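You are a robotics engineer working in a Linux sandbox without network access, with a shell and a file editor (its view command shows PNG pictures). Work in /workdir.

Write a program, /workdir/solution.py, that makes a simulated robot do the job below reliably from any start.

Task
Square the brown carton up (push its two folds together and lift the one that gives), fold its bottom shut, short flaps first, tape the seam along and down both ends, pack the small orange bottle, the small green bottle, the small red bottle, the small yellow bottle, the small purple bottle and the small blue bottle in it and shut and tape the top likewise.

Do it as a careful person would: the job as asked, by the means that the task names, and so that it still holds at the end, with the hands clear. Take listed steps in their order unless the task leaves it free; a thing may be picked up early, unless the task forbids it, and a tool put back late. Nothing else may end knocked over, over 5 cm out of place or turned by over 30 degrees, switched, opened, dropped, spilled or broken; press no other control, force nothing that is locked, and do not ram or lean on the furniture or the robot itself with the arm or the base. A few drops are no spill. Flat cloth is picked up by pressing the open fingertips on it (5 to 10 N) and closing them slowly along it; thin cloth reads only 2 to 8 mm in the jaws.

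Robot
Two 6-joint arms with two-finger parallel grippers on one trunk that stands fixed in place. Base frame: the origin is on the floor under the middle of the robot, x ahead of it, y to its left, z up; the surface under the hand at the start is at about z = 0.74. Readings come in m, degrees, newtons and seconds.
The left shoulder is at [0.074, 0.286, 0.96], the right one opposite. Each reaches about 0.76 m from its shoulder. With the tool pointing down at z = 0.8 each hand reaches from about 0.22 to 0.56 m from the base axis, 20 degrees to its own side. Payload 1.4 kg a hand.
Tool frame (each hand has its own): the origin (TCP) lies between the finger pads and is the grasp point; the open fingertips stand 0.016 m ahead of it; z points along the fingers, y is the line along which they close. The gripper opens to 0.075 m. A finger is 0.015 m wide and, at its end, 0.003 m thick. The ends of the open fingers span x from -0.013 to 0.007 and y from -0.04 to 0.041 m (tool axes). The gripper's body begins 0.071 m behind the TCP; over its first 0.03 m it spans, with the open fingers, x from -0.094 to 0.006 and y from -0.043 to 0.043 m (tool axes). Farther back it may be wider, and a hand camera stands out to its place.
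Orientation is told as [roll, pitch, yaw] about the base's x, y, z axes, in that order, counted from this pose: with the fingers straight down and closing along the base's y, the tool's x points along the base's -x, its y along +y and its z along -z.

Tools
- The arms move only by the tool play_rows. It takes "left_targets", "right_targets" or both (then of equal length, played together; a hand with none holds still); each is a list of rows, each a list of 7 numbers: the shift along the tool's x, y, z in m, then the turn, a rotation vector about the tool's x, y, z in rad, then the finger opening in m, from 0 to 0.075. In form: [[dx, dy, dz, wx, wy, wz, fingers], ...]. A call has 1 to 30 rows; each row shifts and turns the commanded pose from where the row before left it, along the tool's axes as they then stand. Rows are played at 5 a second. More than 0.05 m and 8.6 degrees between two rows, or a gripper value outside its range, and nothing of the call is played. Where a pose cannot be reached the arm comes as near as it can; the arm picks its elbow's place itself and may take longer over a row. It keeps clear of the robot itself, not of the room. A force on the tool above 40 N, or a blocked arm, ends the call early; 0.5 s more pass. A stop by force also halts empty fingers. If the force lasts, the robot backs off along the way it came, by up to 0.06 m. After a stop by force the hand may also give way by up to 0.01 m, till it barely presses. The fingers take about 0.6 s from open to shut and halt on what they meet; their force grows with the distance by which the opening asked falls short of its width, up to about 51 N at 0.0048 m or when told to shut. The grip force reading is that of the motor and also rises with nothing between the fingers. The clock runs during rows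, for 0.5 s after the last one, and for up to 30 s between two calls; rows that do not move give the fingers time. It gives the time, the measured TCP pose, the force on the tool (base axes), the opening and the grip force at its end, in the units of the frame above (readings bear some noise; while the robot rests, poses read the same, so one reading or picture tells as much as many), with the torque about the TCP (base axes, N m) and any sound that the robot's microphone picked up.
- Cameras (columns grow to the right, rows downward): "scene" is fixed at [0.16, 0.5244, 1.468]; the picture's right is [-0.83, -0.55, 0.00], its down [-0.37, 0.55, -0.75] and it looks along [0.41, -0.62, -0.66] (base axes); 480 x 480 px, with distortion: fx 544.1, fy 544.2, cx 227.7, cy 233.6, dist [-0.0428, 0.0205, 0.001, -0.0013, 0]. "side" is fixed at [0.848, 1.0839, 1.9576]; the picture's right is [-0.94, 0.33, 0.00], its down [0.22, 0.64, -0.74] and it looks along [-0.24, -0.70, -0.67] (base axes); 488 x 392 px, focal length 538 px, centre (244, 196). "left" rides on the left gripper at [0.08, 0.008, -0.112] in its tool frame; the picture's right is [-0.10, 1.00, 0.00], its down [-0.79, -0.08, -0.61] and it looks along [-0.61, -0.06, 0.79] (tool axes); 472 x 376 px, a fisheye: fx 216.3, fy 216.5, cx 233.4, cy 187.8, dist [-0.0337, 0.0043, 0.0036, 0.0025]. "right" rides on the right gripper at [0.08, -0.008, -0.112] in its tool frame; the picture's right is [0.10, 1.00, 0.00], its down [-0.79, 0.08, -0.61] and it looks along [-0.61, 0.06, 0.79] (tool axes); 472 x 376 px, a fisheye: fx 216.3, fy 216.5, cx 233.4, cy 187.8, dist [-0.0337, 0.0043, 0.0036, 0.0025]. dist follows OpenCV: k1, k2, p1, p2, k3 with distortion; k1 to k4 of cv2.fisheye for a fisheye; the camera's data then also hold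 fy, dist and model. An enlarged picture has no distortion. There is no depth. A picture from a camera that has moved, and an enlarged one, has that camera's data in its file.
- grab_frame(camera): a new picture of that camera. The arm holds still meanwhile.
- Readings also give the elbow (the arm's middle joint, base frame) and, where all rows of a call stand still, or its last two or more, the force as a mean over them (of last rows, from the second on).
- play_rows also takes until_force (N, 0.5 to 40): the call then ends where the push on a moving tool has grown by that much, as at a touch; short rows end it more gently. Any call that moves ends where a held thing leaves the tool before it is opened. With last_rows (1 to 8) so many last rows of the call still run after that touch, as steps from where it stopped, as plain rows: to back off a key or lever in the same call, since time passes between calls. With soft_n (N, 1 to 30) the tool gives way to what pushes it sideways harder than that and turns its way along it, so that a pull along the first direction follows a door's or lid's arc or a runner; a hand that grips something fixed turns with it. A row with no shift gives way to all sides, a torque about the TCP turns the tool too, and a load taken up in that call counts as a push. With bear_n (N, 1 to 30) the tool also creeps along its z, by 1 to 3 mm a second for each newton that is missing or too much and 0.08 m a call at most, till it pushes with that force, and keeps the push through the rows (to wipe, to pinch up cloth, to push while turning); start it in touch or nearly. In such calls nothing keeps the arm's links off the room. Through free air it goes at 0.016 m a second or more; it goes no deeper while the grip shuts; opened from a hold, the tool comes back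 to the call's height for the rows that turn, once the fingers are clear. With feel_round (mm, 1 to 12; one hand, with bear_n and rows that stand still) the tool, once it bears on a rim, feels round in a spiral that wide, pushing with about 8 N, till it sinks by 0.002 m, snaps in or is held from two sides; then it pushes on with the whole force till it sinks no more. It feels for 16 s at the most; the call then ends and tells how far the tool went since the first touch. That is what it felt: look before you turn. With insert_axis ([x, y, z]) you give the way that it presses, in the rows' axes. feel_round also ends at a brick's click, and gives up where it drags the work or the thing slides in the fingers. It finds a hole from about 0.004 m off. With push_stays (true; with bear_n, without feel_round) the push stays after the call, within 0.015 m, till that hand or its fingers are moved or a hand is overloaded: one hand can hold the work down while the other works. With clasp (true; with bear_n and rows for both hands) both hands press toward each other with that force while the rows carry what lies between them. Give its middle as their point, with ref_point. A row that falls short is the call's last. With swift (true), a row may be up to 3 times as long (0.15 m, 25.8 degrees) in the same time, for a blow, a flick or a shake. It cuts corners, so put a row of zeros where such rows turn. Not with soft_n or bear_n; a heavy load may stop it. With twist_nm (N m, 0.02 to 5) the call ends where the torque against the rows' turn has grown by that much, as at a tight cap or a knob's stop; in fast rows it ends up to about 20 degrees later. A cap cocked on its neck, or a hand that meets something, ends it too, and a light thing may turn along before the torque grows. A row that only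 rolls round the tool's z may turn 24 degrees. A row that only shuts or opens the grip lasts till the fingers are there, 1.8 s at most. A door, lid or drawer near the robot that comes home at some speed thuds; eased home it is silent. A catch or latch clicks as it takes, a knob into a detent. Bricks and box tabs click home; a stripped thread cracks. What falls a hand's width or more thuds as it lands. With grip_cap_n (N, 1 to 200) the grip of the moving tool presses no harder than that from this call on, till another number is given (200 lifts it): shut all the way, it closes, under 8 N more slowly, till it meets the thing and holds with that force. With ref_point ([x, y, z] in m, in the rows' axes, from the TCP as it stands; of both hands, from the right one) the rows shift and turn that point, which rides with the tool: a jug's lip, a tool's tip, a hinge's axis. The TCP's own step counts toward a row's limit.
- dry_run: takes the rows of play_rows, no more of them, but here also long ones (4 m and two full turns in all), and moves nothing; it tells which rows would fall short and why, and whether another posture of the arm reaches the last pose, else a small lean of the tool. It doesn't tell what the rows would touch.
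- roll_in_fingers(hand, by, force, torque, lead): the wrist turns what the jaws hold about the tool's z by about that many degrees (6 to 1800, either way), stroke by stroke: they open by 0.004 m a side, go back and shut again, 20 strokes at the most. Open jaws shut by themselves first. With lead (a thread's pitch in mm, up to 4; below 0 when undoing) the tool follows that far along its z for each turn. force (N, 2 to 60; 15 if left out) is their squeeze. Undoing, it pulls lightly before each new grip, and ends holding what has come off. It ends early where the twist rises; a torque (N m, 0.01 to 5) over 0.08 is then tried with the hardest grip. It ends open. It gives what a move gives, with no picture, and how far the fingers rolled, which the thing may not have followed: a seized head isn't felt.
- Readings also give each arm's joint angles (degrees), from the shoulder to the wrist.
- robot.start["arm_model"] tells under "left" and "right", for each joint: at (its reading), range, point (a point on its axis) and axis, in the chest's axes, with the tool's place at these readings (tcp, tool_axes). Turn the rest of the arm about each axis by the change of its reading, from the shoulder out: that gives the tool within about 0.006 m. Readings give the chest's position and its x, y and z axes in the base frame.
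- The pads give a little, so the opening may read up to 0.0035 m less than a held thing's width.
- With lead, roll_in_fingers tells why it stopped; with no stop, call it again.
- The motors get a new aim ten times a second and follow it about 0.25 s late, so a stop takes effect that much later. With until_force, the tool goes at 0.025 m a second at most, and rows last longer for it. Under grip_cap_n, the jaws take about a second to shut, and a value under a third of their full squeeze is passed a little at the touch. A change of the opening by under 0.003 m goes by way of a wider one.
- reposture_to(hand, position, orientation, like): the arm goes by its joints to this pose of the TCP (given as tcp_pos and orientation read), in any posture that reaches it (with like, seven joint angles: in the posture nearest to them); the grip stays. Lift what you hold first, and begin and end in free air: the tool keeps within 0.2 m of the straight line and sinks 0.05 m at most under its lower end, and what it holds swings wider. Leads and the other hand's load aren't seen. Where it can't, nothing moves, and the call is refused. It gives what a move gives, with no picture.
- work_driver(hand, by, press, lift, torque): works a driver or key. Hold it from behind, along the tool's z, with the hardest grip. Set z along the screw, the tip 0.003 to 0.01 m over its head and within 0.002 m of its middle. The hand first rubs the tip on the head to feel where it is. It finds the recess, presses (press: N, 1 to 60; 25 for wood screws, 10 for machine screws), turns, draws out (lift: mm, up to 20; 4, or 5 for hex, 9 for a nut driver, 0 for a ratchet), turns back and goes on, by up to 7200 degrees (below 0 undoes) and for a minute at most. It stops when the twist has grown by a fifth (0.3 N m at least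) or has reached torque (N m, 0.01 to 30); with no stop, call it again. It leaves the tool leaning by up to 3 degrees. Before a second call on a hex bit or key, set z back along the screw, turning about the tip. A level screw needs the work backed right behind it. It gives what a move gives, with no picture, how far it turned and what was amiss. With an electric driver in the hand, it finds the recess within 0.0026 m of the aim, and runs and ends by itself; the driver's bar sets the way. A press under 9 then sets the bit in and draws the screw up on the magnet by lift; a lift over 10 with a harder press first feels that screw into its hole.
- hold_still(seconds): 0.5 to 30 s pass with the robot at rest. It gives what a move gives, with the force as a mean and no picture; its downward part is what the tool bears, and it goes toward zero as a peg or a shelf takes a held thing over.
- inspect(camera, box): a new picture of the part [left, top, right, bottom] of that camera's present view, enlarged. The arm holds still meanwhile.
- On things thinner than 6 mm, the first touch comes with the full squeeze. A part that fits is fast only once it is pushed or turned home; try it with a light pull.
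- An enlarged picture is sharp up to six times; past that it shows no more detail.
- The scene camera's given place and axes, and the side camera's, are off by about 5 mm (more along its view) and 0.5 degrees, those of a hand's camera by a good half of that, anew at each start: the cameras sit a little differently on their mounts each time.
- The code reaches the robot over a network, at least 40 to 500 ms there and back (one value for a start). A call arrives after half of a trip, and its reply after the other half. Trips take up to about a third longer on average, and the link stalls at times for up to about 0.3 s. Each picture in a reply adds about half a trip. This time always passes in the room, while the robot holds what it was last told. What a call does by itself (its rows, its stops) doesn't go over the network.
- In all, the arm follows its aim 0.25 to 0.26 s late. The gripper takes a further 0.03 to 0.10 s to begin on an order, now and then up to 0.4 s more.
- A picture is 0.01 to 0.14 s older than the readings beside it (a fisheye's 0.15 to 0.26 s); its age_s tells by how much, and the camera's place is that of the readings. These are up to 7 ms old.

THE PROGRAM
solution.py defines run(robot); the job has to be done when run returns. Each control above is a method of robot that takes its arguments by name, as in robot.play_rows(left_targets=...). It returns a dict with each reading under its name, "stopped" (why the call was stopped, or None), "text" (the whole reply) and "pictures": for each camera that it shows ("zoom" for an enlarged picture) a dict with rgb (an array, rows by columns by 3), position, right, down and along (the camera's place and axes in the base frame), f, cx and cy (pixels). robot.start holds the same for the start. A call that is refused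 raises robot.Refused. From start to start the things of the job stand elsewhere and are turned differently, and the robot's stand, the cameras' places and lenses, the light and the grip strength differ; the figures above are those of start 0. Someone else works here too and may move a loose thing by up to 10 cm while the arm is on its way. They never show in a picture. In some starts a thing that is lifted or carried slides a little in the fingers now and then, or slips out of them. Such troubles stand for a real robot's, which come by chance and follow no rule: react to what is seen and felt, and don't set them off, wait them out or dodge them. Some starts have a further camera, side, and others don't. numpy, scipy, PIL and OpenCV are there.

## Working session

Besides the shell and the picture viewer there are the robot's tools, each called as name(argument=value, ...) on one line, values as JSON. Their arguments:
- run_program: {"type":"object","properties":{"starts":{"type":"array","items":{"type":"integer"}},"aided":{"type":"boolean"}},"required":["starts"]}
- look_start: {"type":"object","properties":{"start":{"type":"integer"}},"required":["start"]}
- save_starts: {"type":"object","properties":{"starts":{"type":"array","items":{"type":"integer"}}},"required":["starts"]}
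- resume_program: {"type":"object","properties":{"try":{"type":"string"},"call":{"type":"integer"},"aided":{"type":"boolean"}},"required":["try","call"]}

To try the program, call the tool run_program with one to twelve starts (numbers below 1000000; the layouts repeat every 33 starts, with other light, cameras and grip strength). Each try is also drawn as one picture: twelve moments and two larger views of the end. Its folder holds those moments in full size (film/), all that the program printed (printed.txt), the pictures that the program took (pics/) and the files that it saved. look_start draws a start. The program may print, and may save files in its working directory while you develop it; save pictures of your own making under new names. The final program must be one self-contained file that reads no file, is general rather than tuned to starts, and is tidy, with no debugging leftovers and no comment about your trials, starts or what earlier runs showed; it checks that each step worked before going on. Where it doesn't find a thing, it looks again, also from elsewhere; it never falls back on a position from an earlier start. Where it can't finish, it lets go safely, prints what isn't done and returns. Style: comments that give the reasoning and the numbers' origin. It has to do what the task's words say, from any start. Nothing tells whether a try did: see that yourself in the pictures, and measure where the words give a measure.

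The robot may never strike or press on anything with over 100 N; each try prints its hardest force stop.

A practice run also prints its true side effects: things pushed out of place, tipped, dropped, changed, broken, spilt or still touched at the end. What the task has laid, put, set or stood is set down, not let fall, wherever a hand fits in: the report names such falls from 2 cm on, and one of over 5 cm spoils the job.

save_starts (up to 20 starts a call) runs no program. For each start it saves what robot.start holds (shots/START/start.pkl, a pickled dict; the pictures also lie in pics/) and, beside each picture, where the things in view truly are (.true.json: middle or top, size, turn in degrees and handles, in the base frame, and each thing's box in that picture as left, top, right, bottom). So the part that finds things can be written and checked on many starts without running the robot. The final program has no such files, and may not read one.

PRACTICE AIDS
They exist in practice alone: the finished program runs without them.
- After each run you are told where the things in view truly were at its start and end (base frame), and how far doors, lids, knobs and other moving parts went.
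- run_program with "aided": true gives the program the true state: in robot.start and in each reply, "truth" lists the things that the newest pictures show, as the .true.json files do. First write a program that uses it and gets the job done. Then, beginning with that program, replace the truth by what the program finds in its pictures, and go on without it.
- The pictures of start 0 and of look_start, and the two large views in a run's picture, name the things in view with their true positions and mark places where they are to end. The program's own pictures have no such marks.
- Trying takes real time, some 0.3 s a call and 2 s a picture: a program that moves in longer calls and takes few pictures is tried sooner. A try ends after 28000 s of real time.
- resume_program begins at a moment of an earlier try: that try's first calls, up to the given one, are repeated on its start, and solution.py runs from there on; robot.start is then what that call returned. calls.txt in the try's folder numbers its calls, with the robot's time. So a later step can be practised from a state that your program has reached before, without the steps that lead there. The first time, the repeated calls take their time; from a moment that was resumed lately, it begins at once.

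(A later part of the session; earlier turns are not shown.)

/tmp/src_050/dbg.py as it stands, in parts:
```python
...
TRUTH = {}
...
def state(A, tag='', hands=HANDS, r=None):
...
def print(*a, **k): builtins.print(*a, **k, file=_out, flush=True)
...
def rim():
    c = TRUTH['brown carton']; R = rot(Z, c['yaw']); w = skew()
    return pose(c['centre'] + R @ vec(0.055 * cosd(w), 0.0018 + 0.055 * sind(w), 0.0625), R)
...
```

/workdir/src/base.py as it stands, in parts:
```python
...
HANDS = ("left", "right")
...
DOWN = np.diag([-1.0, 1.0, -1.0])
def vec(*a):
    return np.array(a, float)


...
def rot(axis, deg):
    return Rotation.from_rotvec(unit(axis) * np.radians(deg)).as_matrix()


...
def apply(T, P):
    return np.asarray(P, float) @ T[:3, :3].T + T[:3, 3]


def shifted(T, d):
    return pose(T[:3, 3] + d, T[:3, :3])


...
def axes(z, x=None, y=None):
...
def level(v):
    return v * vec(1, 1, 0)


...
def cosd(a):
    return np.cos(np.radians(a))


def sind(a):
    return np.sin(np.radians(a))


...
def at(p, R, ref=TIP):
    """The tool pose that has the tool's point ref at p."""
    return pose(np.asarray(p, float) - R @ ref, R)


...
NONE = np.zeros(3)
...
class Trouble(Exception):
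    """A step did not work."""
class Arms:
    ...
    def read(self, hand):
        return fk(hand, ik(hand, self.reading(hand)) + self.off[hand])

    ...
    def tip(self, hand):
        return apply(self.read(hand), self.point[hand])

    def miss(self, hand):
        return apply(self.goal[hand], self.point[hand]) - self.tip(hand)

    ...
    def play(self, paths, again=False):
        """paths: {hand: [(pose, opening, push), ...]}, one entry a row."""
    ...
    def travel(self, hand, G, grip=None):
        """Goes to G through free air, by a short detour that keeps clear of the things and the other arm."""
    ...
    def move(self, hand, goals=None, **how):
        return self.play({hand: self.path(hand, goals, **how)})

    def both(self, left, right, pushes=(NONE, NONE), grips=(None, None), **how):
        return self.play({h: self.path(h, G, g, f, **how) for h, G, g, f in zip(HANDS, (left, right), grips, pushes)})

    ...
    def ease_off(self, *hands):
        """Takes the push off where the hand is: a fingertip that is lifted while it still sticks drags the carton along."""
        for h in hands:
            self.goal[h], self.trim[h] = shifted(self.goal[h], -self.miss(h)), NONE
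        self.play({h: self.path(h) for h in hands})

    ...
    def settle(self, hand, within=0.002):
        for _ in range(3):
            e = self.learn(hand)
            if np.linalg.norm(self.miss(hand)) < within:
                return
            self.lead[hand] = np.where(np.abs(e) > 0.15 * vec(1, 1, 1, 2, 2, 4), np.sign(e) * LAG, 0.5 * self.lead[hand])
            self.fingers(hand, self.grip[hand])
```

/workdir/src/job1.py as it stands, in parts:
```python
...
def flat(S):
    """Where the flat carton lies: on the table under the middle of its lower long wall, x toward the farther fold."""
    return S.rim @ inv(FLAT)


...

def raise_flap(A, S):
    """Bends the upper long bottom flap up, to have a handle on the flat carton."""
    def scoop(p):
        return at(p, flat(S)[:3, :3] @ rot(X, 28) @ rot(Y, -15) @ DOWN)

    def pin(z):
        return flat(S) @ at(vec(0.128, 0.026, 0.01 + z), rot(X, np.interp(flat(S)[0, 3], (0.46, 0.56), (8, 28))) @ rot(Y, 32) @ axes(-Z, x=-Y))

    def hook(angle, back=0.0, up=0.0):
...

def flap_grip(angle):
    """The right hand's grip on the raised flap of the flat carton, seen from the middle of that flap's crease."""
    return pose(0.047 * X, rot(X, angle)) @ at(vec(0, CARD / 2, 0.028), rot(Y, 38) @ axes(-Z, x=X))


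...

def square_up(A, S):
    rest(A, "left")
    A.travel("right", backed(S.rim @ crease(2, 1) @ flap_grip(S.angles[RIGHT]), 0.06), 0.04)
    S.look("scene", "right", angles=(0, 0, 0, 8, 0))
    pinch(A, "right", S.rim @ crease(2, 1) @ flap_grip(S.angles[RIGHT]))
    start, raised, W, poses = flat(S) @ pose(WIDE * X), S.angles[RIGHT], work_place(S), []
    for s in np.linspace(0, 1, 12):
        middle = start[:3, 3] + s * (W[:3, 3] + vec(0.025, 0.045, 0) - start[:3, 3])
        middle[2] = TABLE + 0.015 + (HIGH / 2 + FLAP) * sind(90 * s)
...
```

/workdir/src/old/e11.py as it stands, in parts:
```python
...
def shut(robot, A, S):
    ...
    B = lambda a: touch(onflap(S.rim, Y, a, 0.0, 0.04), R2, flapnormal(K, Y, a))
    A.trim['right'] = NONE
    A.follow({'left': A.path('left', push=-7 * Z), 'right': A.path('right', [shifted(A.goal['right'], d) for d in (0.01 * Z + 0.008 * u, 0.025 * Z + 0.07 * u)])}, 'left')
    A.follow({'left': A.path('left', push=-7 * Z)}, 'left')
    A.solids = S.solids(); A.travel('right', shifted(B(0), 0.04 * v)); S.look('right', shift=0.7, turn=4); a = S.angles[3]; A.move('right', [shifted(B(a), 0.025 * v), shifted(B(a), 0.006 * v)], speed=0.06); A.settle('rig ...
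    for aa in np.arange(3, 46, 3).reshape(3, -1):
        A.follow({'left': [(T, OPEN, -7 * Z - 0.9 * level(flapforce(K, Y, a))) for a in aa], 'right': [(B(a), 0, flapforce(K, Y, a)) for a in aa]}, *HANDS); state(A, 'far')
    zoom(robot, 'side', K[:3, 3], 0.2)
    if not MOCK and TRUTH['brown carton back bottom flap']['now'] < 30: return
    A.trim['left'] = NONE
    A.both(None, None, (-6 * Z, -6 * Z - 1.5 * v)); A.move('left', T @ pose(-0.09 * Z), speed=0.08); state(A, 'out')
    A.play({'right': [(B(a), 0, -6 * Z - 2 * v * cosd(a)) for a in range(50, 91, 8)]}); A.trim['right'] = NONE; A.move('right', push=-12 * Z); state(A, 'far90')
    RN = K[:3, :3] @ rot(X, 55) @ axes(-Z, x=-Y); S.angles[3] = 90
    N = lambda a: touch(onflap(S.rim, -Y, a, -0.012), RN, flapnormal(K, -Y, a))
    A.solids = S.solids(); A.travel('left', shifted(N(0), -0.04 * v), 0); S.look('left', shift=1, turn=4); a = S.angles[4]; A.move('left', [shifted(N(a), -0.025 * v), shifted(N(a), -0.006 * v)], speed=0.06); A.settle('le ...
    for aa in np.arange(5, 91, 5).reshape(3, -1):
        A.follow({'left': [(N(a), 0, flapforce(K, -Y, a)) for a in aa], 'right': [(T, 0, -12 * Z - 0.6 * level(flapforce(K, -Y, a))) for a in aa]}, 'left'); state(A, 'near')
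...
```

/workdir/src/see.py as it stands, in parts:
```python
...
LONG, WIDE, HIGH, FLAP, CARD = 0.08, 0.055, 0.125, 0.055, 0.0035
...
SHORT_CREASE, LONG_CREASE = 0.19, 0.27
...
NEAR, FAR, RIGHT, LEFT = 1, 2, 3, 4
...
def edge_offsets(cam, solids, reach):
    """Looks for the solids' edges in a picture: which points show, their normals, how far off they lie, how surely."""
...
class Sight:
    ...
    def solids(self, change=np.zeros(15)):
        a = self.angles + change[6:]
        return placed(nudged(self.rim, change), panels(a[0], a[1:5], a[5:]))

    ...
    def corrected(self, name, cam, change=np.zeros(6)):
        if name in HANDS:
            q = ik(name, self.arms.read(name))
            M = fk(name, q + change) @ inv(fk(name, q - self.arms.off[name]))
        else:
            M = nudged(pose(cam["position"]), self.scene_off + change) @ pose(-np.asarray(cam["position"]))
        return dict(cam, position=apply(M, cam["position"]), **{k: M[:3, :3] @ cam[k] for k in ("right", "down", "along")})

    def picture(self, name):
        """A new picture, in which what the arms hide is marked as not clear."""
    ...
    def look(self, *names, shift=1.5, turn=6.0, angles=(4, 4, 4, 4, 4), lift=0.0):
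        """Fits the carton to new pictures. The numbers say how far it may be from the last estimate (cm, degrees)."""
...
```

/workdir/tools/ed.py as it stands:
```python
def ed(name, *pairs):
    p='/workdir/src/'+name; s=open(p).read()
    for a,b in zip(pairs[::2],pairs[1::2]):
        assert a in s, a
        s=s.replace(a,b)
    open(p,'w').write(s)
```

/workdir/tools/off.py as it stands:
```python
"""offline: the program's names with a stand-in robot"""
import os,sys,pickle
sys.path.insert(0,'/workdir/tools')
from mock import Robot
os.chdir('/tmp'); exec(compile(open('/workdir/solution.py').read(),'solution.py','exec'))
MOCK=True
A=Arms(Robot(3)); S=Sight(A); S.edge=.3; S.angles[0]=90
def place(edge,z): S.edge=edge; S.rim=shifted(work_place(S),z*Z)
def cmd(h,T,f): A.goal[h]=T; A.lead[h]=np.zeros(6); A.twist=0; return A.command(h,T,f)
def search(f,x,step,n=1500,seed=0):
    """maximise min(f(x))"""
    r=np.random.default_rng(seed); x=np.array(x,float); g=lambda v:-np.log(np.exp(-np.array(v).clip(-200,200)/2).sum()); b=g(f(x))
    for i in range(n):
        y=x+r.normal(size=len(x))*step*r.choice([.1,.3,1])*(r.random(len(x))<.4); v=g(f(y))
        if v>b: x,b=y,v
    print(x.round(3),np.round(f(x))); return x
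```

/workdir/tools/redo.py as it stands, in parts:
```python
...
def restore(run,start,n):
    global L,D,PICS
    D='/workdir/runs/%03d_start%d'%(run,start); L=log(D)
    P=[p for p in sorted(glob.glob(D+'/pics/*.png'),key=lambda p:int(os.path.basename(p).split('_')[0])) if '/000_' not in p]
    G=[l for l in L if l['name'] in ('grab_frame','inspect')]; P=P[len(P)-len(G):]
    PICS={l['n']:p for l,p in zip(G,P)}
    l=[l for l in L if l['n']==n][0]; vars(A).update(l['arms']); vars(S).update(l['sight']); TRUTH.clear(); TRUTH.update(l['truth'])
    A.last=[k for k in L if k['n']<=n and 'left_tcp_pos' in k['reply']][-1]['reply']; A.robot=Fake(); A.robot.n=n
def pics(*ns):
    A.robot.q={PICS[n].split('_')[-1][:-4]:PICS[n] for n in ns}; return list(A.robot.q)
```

```bash
cd /workdir; python3 - <<'E'
import re
s=open('src/job1.py').read()
a=s.index('def raise_flap'); b=s.index('def flap_grip')
new='''def sweep_flap(A, S):
    """One stroke of the left fingertip, which takes the flap by its edge and over the top while the right one pins the carton."""
    def scoop(p):
        return at(p, flat(S)[:3, :3] @ rot(X, 28) @ rot(Y, -15) @ DOWN)

    def places(up):
        angle = -S.angles[RIGHT]
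        before = vec(0.125, -HIGH / 2 - FLAP * cosd(angle) - 0.016, max(FLAP * sind(angle) - 0.008, 0.003 + up))
        pin = at(vec(0.128, 0.026, 0.01 + up), rot(X, np.interp(flat(S)[0, 3], (0.46, 0.56), (8, 28))) @ rot(Y, 32) @ axes(-Z, x=-Y))
        return scoop(apply(flat(S), before)), flat(S) @ pin

    def stroke(angles, shares):
        # The push points 25 degrees inside the arc, which keeps the fingertip from going over the edge.
        pushes = [s * LONG_CREASE / FLAP / cosd(25) * (cosd(a) * away + sind(a) * Z) for a, s in zip(np.minimum(1.5 * angles, 65 - angles), shares)]
        A.play({"left": [(scoop(hinge + FLAP * (sind(a) * Z - cosd(a) * away) + slide * min(a / 20, 1) * Z), 0, f) for a, f in zip(angles, pushes)],
                "right": [(A.goal["right"], 0, -13 * Z - 0.6 * level(f)) for f in pushes]})
        state(A, "arc")  # DBG

    for hand, T in zip(HANDS, places(0.04)):
        A.travel(hand, T, 0)
    S.look(*HANDS, angles=(0, 0, 0, S.angles[RIGHT] / 8, 0))
    angle, away = max(-S.angles[RIGHT], 0), flat(S)[:3, 1]
    A.both(*places(0.02), speed=0.06)
    for hand in HANDS:
        A.settle(hand, 0.003)
    if angle < 18:
        # That flap overhangs the short one under it by 4 mm, so a fingertip that stands on the table catches it alone.
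        A.both(*places(0), (-2 * Z, -6 * Z), speed=0.04)
        state(A, "planted")  # DBG
        # A leaning finger jams when it is pushed along the table, so the carton is brought to the finger.
        A.move("right", shifted(A.goal["right"], -0.03 * away), push=-4 * Z - 3 * away, speed=0.03)
        A.both(scoop(A.tip("left")), shifted(A.goal["right"], -A.miss("right")), (4 * away, -13 * Z - away), speed=0.03)
        state(A, "in")  # DBG
        # The edge first slides down the finger's smooth side to its rubber tip.
        hinge, slide, angle = A.tip("left") + FLAP * away, 0.008, 0
    else:
        A.both(*places(0), (NONE, -13 * Z), speed=0.04)
        hinge, slide = apply(flat(S), vec(0.125, -HIGH / 2, -0.008)), 0
    for angles in np.linspace(angle, 118, 60).reshape(3, -1):
        stroke(angles, np.clip(0.5 + (angles - angle) / 8, 0, 1))
    A.robot.hold_still(seconds=6)
    stroke(np.linspace(110, 55, 8), np.linspace(0.8, 0, 8))
    A.move("left", shifted(A.goal["left"], 0.025 * Z - 0.04 * away), speed=0.08)
    A.ease_off("right")
    A.move("right", shifted(A.goal["right"], 0.07 * Z), speed=0.08)
    S.rim, S.angles[RIGHT] = shifted(S.rim, ((hinge - S.rim[:3, 3]) @ away + 0.004) * away), -50
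    S.look(*HANDS, angles=(0, 0, 0, 18, 0))


def raise_flap(A, S):
    """Bends the upper long bottom flap up, to have a handle on the flat carton. Below 50 degrees no hand can grip it."""
    for _ in range(5):
        if S.angles[RIGHT] < -50:
            return
        sweep_flap(A, S)
    raise Trouble("the flap does not come up")


'''
open('src/job1.py','w').write(s[:a]+new+s[b:])
E
tools/dev 5; cd tools; ./mm 3 7 | cut -c1-200 | tail -40; cat redo.py
```

```text
   call 55 after 2lay_ready: arms, plate, things [ 7. 79. 28.]
   twist 126 17 3raise_flap arc
   twist 128 17 3raise_flap arc
   twist 148 17 3raise_flap arc
   twist 150 17 3raise_flap arc
   twist 170 18 3raise_flap arc
   twist 172 17 3raise_flap arc
TROUBLE the flap does not come up
0surv(24 12) 1make(37 31) 2lay_(39 47) 3rais(52 47)
mock 3 ok 271 s 158 calls, cpu 25
   call 73 after down: arms, plate, things [496.  31. -12.]
   twist 100 19 3raise_flap in
   call 101 after in: arms, plate, things [  7.  58. 129.]
   twist 102 19 3raise_flap arc
   twist 104 19 3raise_flap arc
   twist 107 17 3raise_flap arc
   parted 117 3 4 3raise_flap arc
   call 117 after arc: arms, plate, things [  4.  77. 193.]
   twist 124 20 3raise_flap arc
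   twist 126 20 3raise_flap arc
   twist 128 20 3raise_flap arc
   twist 131 18 3raise_flap arc
   twist 147 21 3raise_flap arc
   twist 149 21 3raise_flap arc
   twist 151 20 3raise_flap arc
   twist 154 19 3raise_flap arc
   twist 169 21 3raise_flap arc
   twist 171 21 3raise_flap arc
   twist 173 20 3raise_flap arc
   twist 176 19 3raise_flap arc
   twist 191 21 3raise_flap arc
   twist 193 21 3raise_flap arc
   twist 195 20 3raise_flap arc
   twist 198 19 3raise_flap arc
TROUBLE the flap does not come up
0surv(99 99) 1make(37 24) 2lay_(38 38) 3rais(62 37)
mock 7 ok 328 s 180 calls, cpu 32
"""offline: restore(run,start,n) sets A,S to the state at call n; pics(...) feeds saved pictures"""
exec(open('/workdir/tools/off.py').read()); MOCK=False
import glob
from an import log
from cam import load
class Fake:
    def __init__(s): s.n=0; s.q={}
    def grab_frame(s,camera): return {'pictures':{camera:load(s.q[camera])}}
def restore(run,start,n):
    global L,D,PICS
    D='/workdir/runs/%03d_start%d'%(run,start); L=log(D)
    P=[p for p in sorted(glob.glob(D+'/pics/*.png'),key=lambda p:int(os.path.basename(p).split('_')[0])) if '/000_' not in p]
    G=[l for l in L if l['name'] in ('grab_frame','inspect')]; P=P[len(P)-len(G):]
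    PICS={l['n']:p for l,p in zip(G,P)}
    l=[l for l in L if l['n']==n][0]; vars(A).update(l['arms']); vars(S).update(l['sight']); TRUTH.clear(); TRUTH.update(l['truth'])
    A.last=[k for k in L if k['n']<=n and 'left_tcp_pos' in k['reply']][-1]['reply']; A.robot=Fake(); A.robot.n=n
def pics(*ns):
    A.robot.q={PICS[n].split('_')[-1][:-4]:PICS[n] for n in ns}; return list(A.robot.q)
```

```bash
cd /workdir/tools; cat > t.py <<'E'
exec(open('/workdir/tools/redo.py').read())
import re,time
def scan(S, views, flap, angles):
    out=[]
    for a in angles:
        S.angles[flap]=a; t=0
        for name,view in views.items():
            i,_,_,w,seen=edge_offsets(S.corrected(name,view),S.solids(),2.5)
            t+=(w-0.12-0.25*seen).sum()
        out.append(t)
    return np.array(out)
report=lambda *a:0
for run,start in ((52,0),(52,3),(52,10),(52,26),(51,0),(51,3),(44,2)):
    txt=open('/workdir/runs/%03d_start%d/out.txt'%(run,start)).read()
    txt=txt[txt.index('raise'):]
    if 'square_up' in txt: txt=txt[:txt.index('square_up')]
    n=int(re.findall(r'look#(\d+) lr',txt)[-1])
    restore(run,start,n); names=pics(n-1,n)
    true=TRUTH['brown carton back bottom flap']['now']
    S.angles[3]=-50; rim=S.rim
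    views={k:S.picture(k) for k in names}
    S.look(*names,angles=(0,0,0,18,0)); a1=S.angles[3]
    A_=np.arange(-80,1,4.); t=time.time(); sc=scan(S,views,3,A_); t=time.time()-t
    S.angles[3]=A_[sc.argmax()]; S.look(*names,angles=(0,0,0,5,0))
    print(run,start,'true',true,'fit %.0f scan %.0f refit %.0f'%(a1,A_[sc.argmax()],S.angles[3]),(sc-sc.max()).round().astype(int),'%.2f'%t)
E
python3 t.py
```

```text
52 0 true -8.4 fit -11 scan -16 refit -12 [-33 -28 -28 -26 -25 -23 -22 -18 -20 -17 -13 -11  -7  -4  -3  -2   0  -2  -1   0  -3] 0.18
52 3 true -9.7 fit -9 scan -4 refit -4 [-27 -26 -25 -24 -24 -22 -20 -18 -14  -9  -4  -6  -6  -5  -4  -2  -2  -2   0   0  -2] 0.18
52 10 true -7.7 fit -8 scan -4 refit -4 [-36 -31 -29 -28 -27 -25 -24 -21 -22 -18 -15 -15 -13  -9  -7  -6  -3   0  -2   0  -2] 0.18
52 26 true -6.6 fit -11 scan -16 refit -12 [-32 -28 -26 -26 -25 -22 -21 -20 -12  -9  -7  -8  -5  -4  -3  -1   0  -2  -1   0  -2] 0.18
51 0 true -63.7 fit -62 scan -64 refit -62 [-25 -23 -18 -10   0  -1 -12 -17 -20 -23 -21 -23 -23 -25 -22 -26 -26 -26 -26 -24 -24] 0.18
51 3 true -42.7 fit -42 scan -40 refit -42 [-25 -26 -25 -24 -23 -21 -21 -19 -13  -3   0 -11 -12 -14 -16 -18 -18 -18 -19 -17 -17] 0.18
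44 2 true -49.2 fit -48 scan -48 refit -48 [-37 -32 -30 -28 -27 -24 -20 -14   0 -22 -26 -33 -34 -32 -35 -35 -35 -36 -36 -33 -33] 0.19
```

```bash
cd /workdir/tools; python3 -c "
from ed import ed
ed('job1.py','* away), -50\n','* away), -55\n')"; cd ..; tools/dev
```

```text
(no output)
```

run_program(starts=[0,3,10,26], aided=true)

```text
start 0: the program ran to its end; ended at 1186 s after 735 calls; force stops 0; side effects: none; picture: runs/053_start0/film.png
truly, at the start (base frame, m): brown carton middle [0.419, 0.122, 0.742], turned -71.0 degrees; small orange bottle middle [0.522, -0.324, 0.793], turned -30.0 degrees; brown carton inside top [0.365, 0.103, 0.798], turned -71.0 degrees; small green bottle middle [0.388, -0.162, 0.793], turned 78.0 degrees; small red bottle middle [0.478, -0.145, 0.793], turned 131.0 degrees; small yellow bottle middle [0.643, -0.293, 0.793], turned 147.0 degrees; small purple bottle middle [0.565, -0.209, 0.793], turned 109.0 degrees; small blue bottle middle [0.374, -0.272, 0.793], turned -164.0 degrees; brown carton left bottom flap middle [0.328, 0.117, 0.748], turned to 0.0 degrees (shut 90.0, open 0.0); brown carton front bottom flap middle [0.333, 0.092, 0.742], turned to 0.0 degrees (shut 90.0, open 0.0); brown carton back bottom flap middle [0.369, -0.012, 0.749], turned to 0.0 degrees (shut 90.0, open 0.0); brown carton left wall middle [0.41, 0.146, 0.748], turned to 2.0 degrees (shut 90.0, open 0.0); brown carton back wall middle [0.455, 0.018, 0.749], turned to 178.0 degrees (shut 90.0, open 0.0); brown carton left top flap middle [0.492, 0.174, 0.748], turned to 0.0 degrees (shut 90.0, open 0.0); brown carton front top flap middle [0.504, 0.152, 0.742], turned to 0.0 degrees (shut 90.0, open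 0.0); brown carton back top flap middle [0.54, 0.048, 0.749], turned to 0.0 degrees (shut 90.0, open 0.0)
truly, at the end (base frame, m): brown carton middle [0.384, 0.076, 0.804], turned 25.0 degrees; small orange bottle middle [0.44, 0.075, 0.801], turned -4.0 degrees; brown carton inside top [0.408, 0.025, 0.748], turned 25.0 degrees; small green bottle middle [0.467, 0.031, 0.801], turned 160.0 degrees; small red bottle middle [0.347, 0.033, 0.801], turned 128.0 degrees; small yellow bottle middle [0.37, -0.023, 0.801], turned 157.0 degrees; small purple bottle middle [0.39, 0.053, 0.797], turned -162.0 degrees; small blue bottle middle [0.418, -0.007, 0.797], turned -63.0 degrees; folded blue t-shirt middle [0.445, 0.615, 0.771], turned -179.0 degrees; folded white t-shirt middle [0.451, 0.61, 0.75], turned 179.0 degrees; brown carton left top flap middle [0.359, 0.002, 0.863], turned to 89.9 degrees (shut 90.0, open 0.0); brown carton left wall middle [0.334, -0.01, 0.804], turned to 90.0 degrees (shut 90.0, open 0.0); brown carton back top flap middle [0.42, -0.002, 0.867], turned to 90.2 degrees (shut 90.0, open 0.0); brown carton back wall middle [0.432, -0.027, 0.804], turned to 90.0 degrees (shut 90.0, open 0.0)
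truly, parts that move: brown carton left bottom flap turns from 90 (shut) to 0 (open) degrees: 0 at the start, 0 to 106.8 on the way, 89.6 at the end; brown carton front bottom flap turns from 90 (shut) to 0 (open) degrees: 0 at the start, -0.6 to 90.4 on the way, 90 at the end; brown carton back bottom flap turns from 90 (shut) to 0 (open) degrees: 0 at the start, -111.3 to 90.4 on the way, 90 at the end; brown carton left wall turns from 90 (shut) to 0 (open) degrees: 2 at the start, 2 to 135 on the way, 90 at the end; brown carton back wall turns from 90 (shut) to 0 (open) degrees: 178 at the start, 45 to 178 on the way, 90 at the end; brown carton left top flap turns from 90 (shut) to 0 (open) degrees: 0 at the start, -2.2 to 97.3 on the way, 89.9 at the end; brown carton front top flap turns from 90 (shut) to 0 (open) degrees: 0 at the start, -5.8 to 90.4 on the way, 90.3 at the end; brown carton back top flap turns from 90 (shut) to 0 (open) degrees: 0 at the start, -5.1 to 90.4 on the way, 90.2 at the end

start 3: the program ran to its end; ended at 443 s after 285 calls; force stops 0; side effects: order carton left bottom is still touched; order carton back bottom is still touched; order carton right bottom is still touched; picture: runs/053_start3/film.png
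truly, at the start (base frame, m): brown carton middle [0.443, 0.08, 0.742], turned -65.0 degrees; small orange bottle middle [0.549, -0.158, 0.793], turned -54.0 degrees; brown carton inside top [0.392, 0.056, 0.798], turned -65.0 degrees; small green bottle middle [0.452, -0.307, 0.793], turned 34.0 degrees; small red bottle middle [0.367, -0.152, 0.793], turned -164.0 degrees; small yellow bottle middle [0.565, -0.275, 0.793], turned -114.0 degrees; small purple bottle middle [0.635, 0.003, 0.793], turned 58.0 degrees; small blue bottle middle [0.345, -0.218, 0.793], turned 79.0 degrees; brown carton back bottom flap middle [0.407, -0.058, 0.749], turned to 0.0 degrees (shut 90.0, open 0.0); folded blue t-shirt middle [0.445, 0.615, 0.771], turned -179.0 degrees; folded white t-shirt middle [0.451, 0.61, 0.75], turned 179.0 degrees; blue tape gun middle [0.522, 0.313, 0.769], turned 7.0 degrees; brown carton back wall middle [0.49, -0.019, 0.749], turned to 178.0 degrees (shut 90.0, open 0.0); brown carton front bottom flap middle [0.361, 0.042, 0.742], turned to 0.0 degrees (shut 90.0, open 0.0); brown carton left bottom flap middle [0.354, 0.066, 0.748], turned to 0.0 degrees (shut 90.0, open 0.0); brown carton left wall middle [0.433, 0.103, 0.748], turned to 2.0 degrees (shut 90.0, open 0.0)
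truly, at the end (base frame, m): brown carton middle [0.392, 0.063, 0.858], turned -151.0 degrees; small orange bottle middle [0.48, -0.243, 0.793], turned -63.0 degrees; brown carton inside top [0.42, 0.013, 0.915], turned -151.0 degrees; small green bottle middle [0.452, -0.307, 0.793], turned 34.0 degrees; small red bottle middle [0.348, -0.314, 0.793], turned 167.0 degrees; small yellow bottle middle [0.565, -0.275, 0.793], turned -114.0 degrees; small purple bottle middle [0.549, -0.201, 0.793], turned 41.0 degrees; small blue bottle middle [0.332, -0.246, 0.793], turned 74.0 degrees; brown carton back bottom flap middle [0.437, -0.028, 0.946], turned to 26.5 degrees (shut 90.0, open 0.0); brown carton left bottom flap middle [0.465, 0.039, 0.917], turned to 89.5 degrees (shut 90.0, open 0.0); brown carton right bottom flap middle [0.371, -0.015, 0.917], turned to 89.3 degrees (shut 90.0, open 0.0); brown carton front bottom flap middle [0.392, 0.063, 0.949], turned to -0.7 degrees (shut 90.0, open 0.0); brown carton back wall middle [0.443, -0.039, 0.858], turned to 92.3 degrees (shut 90.0, open 0.0); brown carton left wall middle [0.49, 0.051, 0.858], turned to 87.7 degrees (shut 90.0, open 0.0); brown carton right wall middle [0.346, -0.027, 0.858], turned to 87.7 degrees (shut 90.0, open 0.0); brown carton back top flap middle [0.445, -0.041, 0.768], turned to -5.3 degrees (shut 90.0, open 0.0)
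truly, parts that move: brown carton back bottom flap turns from 90 (shut) to 0 (open) degrees: 0 at the start, -109.2 to 26.5 on the way, 26.5 at the end; brown carton back wall turns from 90 (shut) to 0 (open) degrees: 178 at the start, 49.1 to 178 on the way, 92.3 at the end; brown carton front bottom flap turns from 90 (shut) to 0 (open) degrees: 0 at the start, -5 to 0.3 on the way, -0.7 at the end; brown carton left bottom flap turns from 90 (shut) to 0 (open) degrees: 0 at the start, 0 to 97.3 on the way, 89.5 at the end; brown carton left wall turns from 90 (shut) to 0 (open) degrees: 2 at the start, 2 to 130.9 on the way, 87.7 at the end; brown carton back top flap turns from 90 (shut) to 0 (open) degrees: 0 at the start, -5.3 to 0.6 on the way, -5.3 at the end; brown carton left top flap turns from 90 (shut) to 0 (open) degrees: 0 at the start, -1.4 to 0 on the way, -1.2 at the end; brown carton front top flap turns from 90 (shut) to 0 (open) degrees: 0 at the start, 0 to 2.5 on the way, 0.8 at the end

start 10: the program ran to its end; ended at 390 s after 245 calls; force stops 0; side effects: order carton back bottom is still touched; order carton front bottom is still touched; picture: runs/053_start10/film.png
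truly, at the start (base frame, m): brown carton middle [0.536, 0.027, 0.742], turned -130.0 degrees; small orange bottle middle [0.378, -0.214, 0.793], turned 158.0 degrees; brown carton inside top [0.492, 0.063, 0.798], turned -130.0 degrees; small green bottle middle [0.381, -0.367, 0.793], turned 158.0 degrees; small red bottle middle [0.292, -0.386, 0.793], turned 53.0 degrees; small yellow bottle middle [0.564, -0.264, 0.793], turned 179.0 degrees; small purple bottle middle [0.453, -0.334, 0.793], turned -114.0 degrees; small blue bottle middle [0.578, -0.334, 0.793], turned -149.0 degrees; brown carton back bottom flap middle [0.396, 0.0, 0.749], turned to 0.0 degrees (shut 90.0, open 0.0); brown carton right wall middle [0.45, -0.078, 0.744], turned to 2.0 degrees (shut 90.0, open 0.0); brown carton back wall middle [0.466, -0.058, 0.749], turned to 178.0 degrees (shut 90.0, open 0.0); brown carton front bottom flap middle [0.466, 0.084, 0.742], turned to 0.0 degrees (shut 90.0, open 0.0); brown carton left bottom flap middle [0.485, 0.101, 0.748], turned to 0.0 degrees (shut 90.0, open 0.0); brown carton left wall middle [0.552, 0.046, 0.748], turned to 2.0 degrees (shut 90.0, open 0.0); brown carton back top flap middle [0.536, -0.116, 0.749], turned to 0.0 degrees (shut 90.0, open 0.0); blue tape gun middle [0.479, 0.251, 0.769], turned 4.0 degrees
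truly, at the end (base frame, m): brown carton middle [0.368, 0.075, 0.858], turned -154.0 degrees; small orange bottle middle [0.367, -0.282, 0.793], turned 146.0 degrees; brown carton inside top [0.393, 0.023, 0.915], turned -154.0 degrees; small green bottle middle [0.381, -0.367, 0.793], turned 158.0 degrees; small red bottle middle [0.292, -0.386, 0.793], turned 53.0 degrees; small yellow bottle middle [0.564, -0.264, 0.793], turned 179.0 degrees; small purple bottle middle [0.453, -0.334, 0.793], turned -114.0 degrees; small blue bottle middle [0.578, -0.334, 0.793], turned -149.0 degrees; brown carton back bottom flap middle [0.399, -0.005, 0.921], turned to 90.4 degrees (shut 90.0, open 0.0); brown carton right bottom flap middle [0.342, -0.003, 0.917], turned to 90.0 degrees (shut 90.0, open 0.0); brown carton front bottom flap middle [0.38, 0.049, 0.921], turned to 90.4 degrees (shut 90.0, open 0.0); brown carton left bottom flap middle [0.437, 0.047, 0.917], turned to 90.0 degrees (shut 90.0, open 0.0); brown carton back wall middle [0.411, -0.03, 0.858], turned to 93.5 degrees (shut 90.0, open 0.0); brown carton right wall middle [0.316, -0.014, 0.858], turned to 86.5 degrees (shut 90.0, open 0.0); brown carton left wall middle [0.463, 0.058, 0.858], turned to 86.5 degrees (shut 90.0, open 0.0); brown carton right top flap middle [0.316, -0.013, 0.771], turned to 0.8 degrees (shut 90.0, open 0.0)
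truly, parts that move: brown carton back bottom flap turns from 90 (shut) to 0 (open) degrees: 0 at the start, -118.1 to 90.4 on the way, 90.4 at the end; brown carton right wall turns from 90 (shut) to 0 (open) degrees: 2 at the start, 2 to 135 on the way, 86.5 at the end; brown carton back wall turns from 90 (shut) to 0 (open) degrees: 178 at the start, 45 to 178 on the way, 93.5 at the end; brown carton front bottom flap turns from 90 (shut) to 0 (open) degrees: 0 at the start, -1.6 to 90.4 on the way, 90.4 at the end; brown carton left bottom flap turns from 90 (shut) to 0 (open) degrees: 0 at the start, -1 to 101.2 on the way, 90 at the end; brown carton left wall turns from 90 (shut) to 0 (open) degrees: 2 at the start, 2 to 135 on the way, 86.5 at the end; brown carton back top flap turns from 90 (shut) to 0 (open) degrees: 0 at the start, -1.8 to 3.1 on the way, 3.1 at the end; brown carton right bottom flap turns from 90 (shut) to 0 (open) degrees: -0 at the start, -0.5 to 99 on the way, 90 at the end

start 26: the program ran to its end; ended at 430 s after 255 calls; force stops 0; side effects: order carton left bottom is still touched; order carton back bottom is still touched; order carton right bottom is still touched; picture: runs/053_start26/film.png
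truly, at the start (base frame, m): brown carton middle [0.453, 0.131, 0.742], turned -90.0 degrees; small orange bottle middle [0.37, -0.137, 0.793], turned -54.0 degrees; brown carton inside top [0.397, 0.131, 0.798], turned -90.0 degrees; small green bottle middle [0.567, -0.192, 0.793], turned -57.0 degrees; small red bottle middle [0.482, -0.103, 0.793], turned -4.0 degrees; small yellow bottle middle [0.449, -0.196, 0.793], turned 25.0 degrees; small purple bottle middle [0.359, -0.297, 0.793], turned -174.0 degrees; small blue bottle middle [0.421, -0.268, 0.793], turned 178.0 degrees; brown carton back bottom flap middle [0.363, 0.021, 0.749], turned to 0.0 degrees (shut 90.0, open 0.0); brown carton front bottom flap middle [0.363, 0.131, 0.742], turned to 0.0 degrees (shut 90.0, open 0.0); brown carton left bottom flap middle [0.366, 0.156, 0.748], turned to 0.0 degrees (shut 90.0, open 0.0); brown carton back wall middle [0.454, 0.021, 0.749], turned to 178.0 degrees (shut 90.0, open 0.0); brown carton left wall middle [0.453, 0.156, 0.748], turned to 2.0 degrees (shut 90.0, open 0.0); brown carton back top flap middle [0.545, 0.022, 0.749], turned to 0.0 degrees (shut 90.0, open 0.0); brown carton left top flap middle [0.54, 0.157, 0.748], turned to 0.0 degrees (shut 90.0, open 0.0); brown carton front top flap middle [0.544, 0.131, 0.742], turned to 0.0 degrees (shut 90.0, open 0.0)
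truly, at the end (base frame, m): brown carton middle [0.386, 0.065, 0.858], turned -152.0 degrees; small orange bottle middle [0.48, -0.252, 0.793], turned -77.0 degrees; brown carton inside top [0.412, 0.014, 0.915], turned -152.0 degrees; small green bottle middle [0.567, -0.192, 0.793], turned -57.0 degrees; small red bottle middle [0.467, -0.329, 0.793], turned -34.0 degrees; small yellow bottle middle [0.538, -0.265, 0.793], turned 14.0 degrees; small purple bottle middle [0.359, -0.297, 0.793], turned -174.0 degrees; small blue bottle middle [0.421, -0.268, 0.793], turned 178.0 degrees; brown carton back bottom flap middle [0.425, -0.021, 0.942], turned to 43.1 degrees (shut 90.0, open 0.0); brown carton front bottom flap middle [0.386, 0.065, 0.949], turned to -0.3 degrees (shut 90.0, open 0.0); brown carton left bottom flap middle [0.46, 0.04, 0.904], turned to 116.8 degrees (shut 90.0, open 0.0); brown carton right bottom flap middle [0.361, -0.014, 0.906], turned to 112.4 degrees (shut 90.0, open 0.0); brown carton back wall middle [0.434, -0.038, 0.858], turned to 92.8 degrees (shut 90.0, open 0.0); brown carton left wall middle [0.482, 0.051, 0.858], turned to 87.2 degrees (shut 90.0, open 0.0); brown carton right wall middle [0.337, -0.025, 0.858], turned to 87.2 degrees (shut 90.0, open 0.0); brown carton front top flap middle [0.387, 0.063, 0.768], turned to 4.6 degrees (shut 90.0, open 0.0)
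truly, parts that move: brown carton back bottom flap turns from 90 (shut) to 0 (open) degrees: 0 at the start, -118.8 to 43.1 on the way, 43.1 at the end; brown carton front bottom flap turns from 90 (shut) to 0 (open) degrees: 0 at the start, -0.5 to 1 on the way, -0.3 at the end; brown carton left bottom flap turns from 90 (shut) to 0 (open) degrees: 0 at the start, 0 to 116.8 on the way, 116.8 at the end; brown carton back wall turns from 90 (shut) to 0 (open) degrees: 178 at the start, 45 to 178 on the way, 92.8 at the end; brown carton left wall turns from 90 (shut) to 0 (open) degrees: 2 at the start, 2 to 135 on the way, 87.2 at the end; brown carton back top flap turns from 90 (shut) to 0 (open) degrees: 0 at the start, -1 to 0.9 on the way, 0.6 at the end; brown carton left top flap turns from 90 (shut) to 0 (open) degrees: 0 at the start, -0.7 to 0 on the way, -0.7 at the end; brown carton front top flap turns from 90 (shut) to 0 (open) degrees: 0 at the start, -0.2 to 4.6 on the way, 4.6 at the end
```

```bash
cd /workdir; cp -r src src_053; tools/o 53 0 10pack 170 | grep -v "^ look\|^in \|spot#" | head -50
```

```text
== 10pack @392 t=635
gripped orange #401 | r e(-0 0 2; 0 0 0) F(-2.1 .2 .3) w31.7 | C [.386 .07 .804] y24 t90 bB90 W90 lB90
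 stow (-.055 -.031) [-7.5 7.5] -20 [-5. 2.5] 1
down #416 | r e(-1 -1 1; 0 0 0) F(-1.0 -1.0 6.6) w31.7 | C [.386 .07 .804] y23 t90 W90 fB90 rB90
 packed o(-47 -36 -67; t0)
gripped green #426 | r e(-0 1 -1; 0 0 0) F(.0 -.9 2.1) w31.7 | C [.388 .072 .804] y22 t90 bB90 W90 lB90
 stow (-.055 .031) [ 5. 10.] 80 [2.5 5. ] 6
down #441 | r e(-2 6 3; 2 0 0) F(-.1 .6 6.5) w31.7 | C [.387 .074 .804] y22 t88 bB90 W90
 packed o(-41 -36 -68; t0) g(-46 16 -68; t0)
gripped red #450 | r e(-1 -1 -1; 0 0 0) F(.3 -.1 3.8) w32.0 | C [.387 .074 .804] y21 t90 bB90 W90 lB90
 stow (.055 -.031) [-7.5 -2.5] 0 [-5. .] 4
down #465 | r e(-0 -2 -1; 0 0 1) F(.9 1.1 5.8) w32.0 | C [.387 .074 .804] y21 t90 bB90 W90 fB90 lB90
 packed o(-44 -34 -67; t0) g(-50 18 -67; t0) r(59 -36 -67; t0)
gripped yellow #477 | r e(1 1 -3; 0 0 0) F(-3.3 -.8 -.4) w31.7 | C [.387 .074 .804] y21 t90 bB90 W90
 stow (.055 .031) [10. -7.5] 20 [7.5 2.5] 4
down #490 | r e(-1 -1 0; 0 0 0) F(.5 -.2 8.3) w31.7 | C [.387 .074 .804] y21 t90 bB90 W90 fB90 lB90
 packed o(-43 -36 -67; t0) g(-50 15 -67; t0) r(60 -34 -67; t0) y(62 27 -67; t0)
gripped purple #500 | r e(1 1 0; 0 0 0) F(-1.9 -1.0 -.6) w31.7 | C [.384 .074 .804] y23 t90 bB90 W90 lB90
 stow (0 -.031) [-10. .] 80 [-7.5 . ] 9
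down #512 | r e(-6 -3 -4; -1 1 0) F(-.3 -.7 5.5) w31.7 | C [.384 .074 .804] y23 t90 W90 fB90
 packed o(-41 -36 -68; t0) g(-46 15 -68; t0) r(62 -39 -68; t0) y(66 22 -68; t0) p(16 -38 -72; t0)
gripped blue #521 | r e(-0 0 0; 0 0 0) F(-.2 .1 2.6) w31.7 | C [.384 .074 .804] y23 t90 bB90 W90 fB90 lB90
 stow (0 .027) [2.5 5. ] 80 [. 5.] 11
down #534 | r e(-2 -3 -4; -1 1 0) F(-.9 .2 7.0) w31.7 | C [.384 .074 .804] y23 t90 bB90 W90
 packed o(-42 -33 -68; t0) g(-46 18 -68; t0) r(61 -37 -68; t0) y(66 23 -68; t0) p(15 -36 -72; t0) b(16 30 -72; t0)
== 11fold_short @540 t=873
pinched #546 | l e(-1 0 0; 0 0 0) F(-3.1 2.9 .4) w2.5 | C [.388 .075 .804] y23 t90 bB90 W90 fB90 rT8
ready 1 #550 | l e(-1 -1 0; 0 0 0) F(-2.9 2.1 1.7) w2.5 | r e(0 -1 2; 0 0 0) F(-1.5 -1.2 .8) w74.5 | C [.388 .075 .805] y23 t90 W90 lB90 rT8
fold 28 29 [26. 35.] #553 | l e(-3 -2 0; 0 1 0) F(.5 4.3 -.5) w2.5 | r e(2 1 1; 0 -1 0) F(-4.6 -1.9 3.5) w74.5 | C [.388 .075 .805] y23 t90 W90 lB90 lT20 rT8
fold 57 53 [26. 35.] #555 | l e(-2 -2 0; 0 0 0) F(-2.3 3.3 .3) w2.5 | r e(2 1 2; 0 -1 0) F(-2.2 -1.2 6.4) w74.9 | C [.388 .075 .805] y23 t90 W90 lB90 lT44 rT8
fold 81 81 [26. 35.] #557 | l e(-1 -1 1; 0 0 0) F(-2.9 2.2 1.2) w2.5 | r e(2 1 1; 0 -1 0) F(-.6 -.2 5.1) w74.9 | C [.388 .075 .805] y23 t90 W90 lB90 lT70 rT8
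fold 95 91 [25. 34.] #559 | l e(-1 -1 0; 0 0 0) F(-3.4 2.9 .7) w2.5 | r e(2 1 2; 1 -1 0) F(.6 -.8 5.4) w74.9 | C [.388 .075 .805] y23 t90 W90 lB90 lT80 rT8
ready 2 #566 | l e(-0 0 -1; 0 0 0) F(2.0 .3 .2) w74.9 | r e(2 2 -1; 0 0 0) F(1.3 .2 4.0) w74.9 | C [.388 .075 .804] y23 t90 W90 lB90 lT86
fold 30 21 [-7. 40.] #570 | l e(0 8 -3; 1 0 0) F(2.8 2.9 2.5) w74.9 | r e(2 2 -1; 1 0 0) F(-1.3 -.6 3.6) w74.9 | C [.384 .076 .804] y25 t90 W90 lB90 lT87 rT18
fold 49 39 [-9. 39.] #573 | l e(5 6 0; 1 -1 0) F(3.6 1.1 2.9) w74.9 | r e(2 2 -1; 1 0 0) F(-1.6 .1 3.5) w74.9 | C [.384 .076 .804] y25 t90 W90 lB90 lT87 rT39
fold 67 54 [-9. 34.] #576 | l e(8 6 1; 1 -2 0) F(.8 1.4 4.7) w74.9 | r e(2 2 -1; 1 0 0) F(.3 -.1 4.2) w74.9 | C [.384 .076 .804] y25 t90 W90 lB90 lT88 rT58
fold 82 79 [-8. 30.] #579 | l e(4 5 0; 1 -1 0) F(-.7 1.5 2.8) w74.9 | r e(2 2 -2; 1 0 0) F(.7 .1 4.2) w74.9 | C [.384 .076 .804] y25 t90 W90 lB90 lT88 rT82
fold 95 89 [-9. 28.] #581 | l e(4 6 2; 1 -1 0) F(-.4 .3 4.0) w74.9 | r e(1 2 -4; 1 0 0) F(1.5 .0 1.8) w74.9 | C [.384 .076 .804] y25 t90 W90 lB90 lT92 rT90
ready 2 #587 | l e(1 0 1; 0 0 0) F(1.6 -1.3 .5) w74.9 | r e(1 2 -4; 0 1 0) F(-.9 -.2 3.2) w74.9 | C [.384 .076 .804] y25 t90 W90 lB90 lT92 rT47
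fold 75 78 [-10. 40.] #591 | l e(-1 4 -4; 1 0 0) F(.2 1.4 3.4) w74.9 | r e(1 1 -4; 0 1 0) F(-.8 .7 3.9) w74.9 | C [.384 .076 .804] y25 t90 W90 lB90 lT93 rT78
fold 95 92 [-9. 39.] #594 | l e(4 6 2; 1 -1 1) F(-1.0 2.3 4.5) w74.9 | r e(1 2 -5; 0 1 0) F(.1 1.1 3.9) w74.9 | C [.384 .076 .804] y25 t90 W90 lB90 lT94 rT93
== 12fold_long @596 t=933
ready 3 #602 | l e(3 5 -2; 1 0 0) F(-1.2 2.1 5.1) w74.9 | r e(-1 -1 1; 0 0 0) F(-.4 -.2 -.7) | C [.384 .076 .804] y25 t90 W90 fB90 lT97 rT99
fold 25 22 [15. 40.] #606 | l e(6 -5 2; -2 -1 0) F(-1.5 2.2 4.4) w74.9 | r e(-3 1 -2; 0 1 0) F(-.1 -6.6 4.3) | C [.384 .076 .804] y25 t90 bT22 W90 fB90 lT93 rT96
fold 50 47 [15. 38.] #609 | l e(6 -4 1; -1 -1 0) F(-.9 1.9 2.9) w74.9 | r e(2 -6 -1; 0 1 -1) F(.9 -7.0 10.0) | C [.384 .076 .804] y25 t90 bT43 W90 fB90 lT94 rT96
fold 75 82 [14. 40.] #614 | l e(-1 0 2; 0 0 0) F(.9 -.5 -1.7) w74.9 | r e(0 0 -4; -1 0 -1) F(-1.6 .4 5.5) | C [.384 .076 .804] y25 t90 bB90 bT76 W90 lT88 rT88
fold 93 96 [15. 43.] #616 | l e(-1 0 3; 0 0 0) F(-1.1 .6 -.9) w74.9 | r e(-1 0 -2; 0 0 -1) F(-.7 -.4 8.4) | C [.384 .076 .804] y25 t90 bB90 bT90 W90 lT90 rT90
right down #618 | l e(-1 0 3; 0 0 0) F(.0 -.8 -.3) w74.9 | r e(-2 0 -3; 0 0 -1) F(1.0 -.7 14.6) | C [.384 .076 .804] y25 t90 bB90 bT90 W90 lT90 rT90
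ready 4 #621 | l e(-1 0 0; 0 0 0) F(-1.4 1.2 .2) | r e(-2 1 -3; 0 0 0) F(-.8 -1.1 14.1) | C [.384 .076 .804] y25 t90 bB90 bT90 W90 lT90 rT90
fold 25 20 [41. 41.] #625 | l e(-1 0 -1; -1 0 0) F(-4.2 4.4 3.7) | r e(-3 2 -2; 0 1 0) F(-.1 -5.3 13.1) | C [.384 .076 .804] y25 t90 bB90 bT90 W90 fT27 lT90 rT90
```

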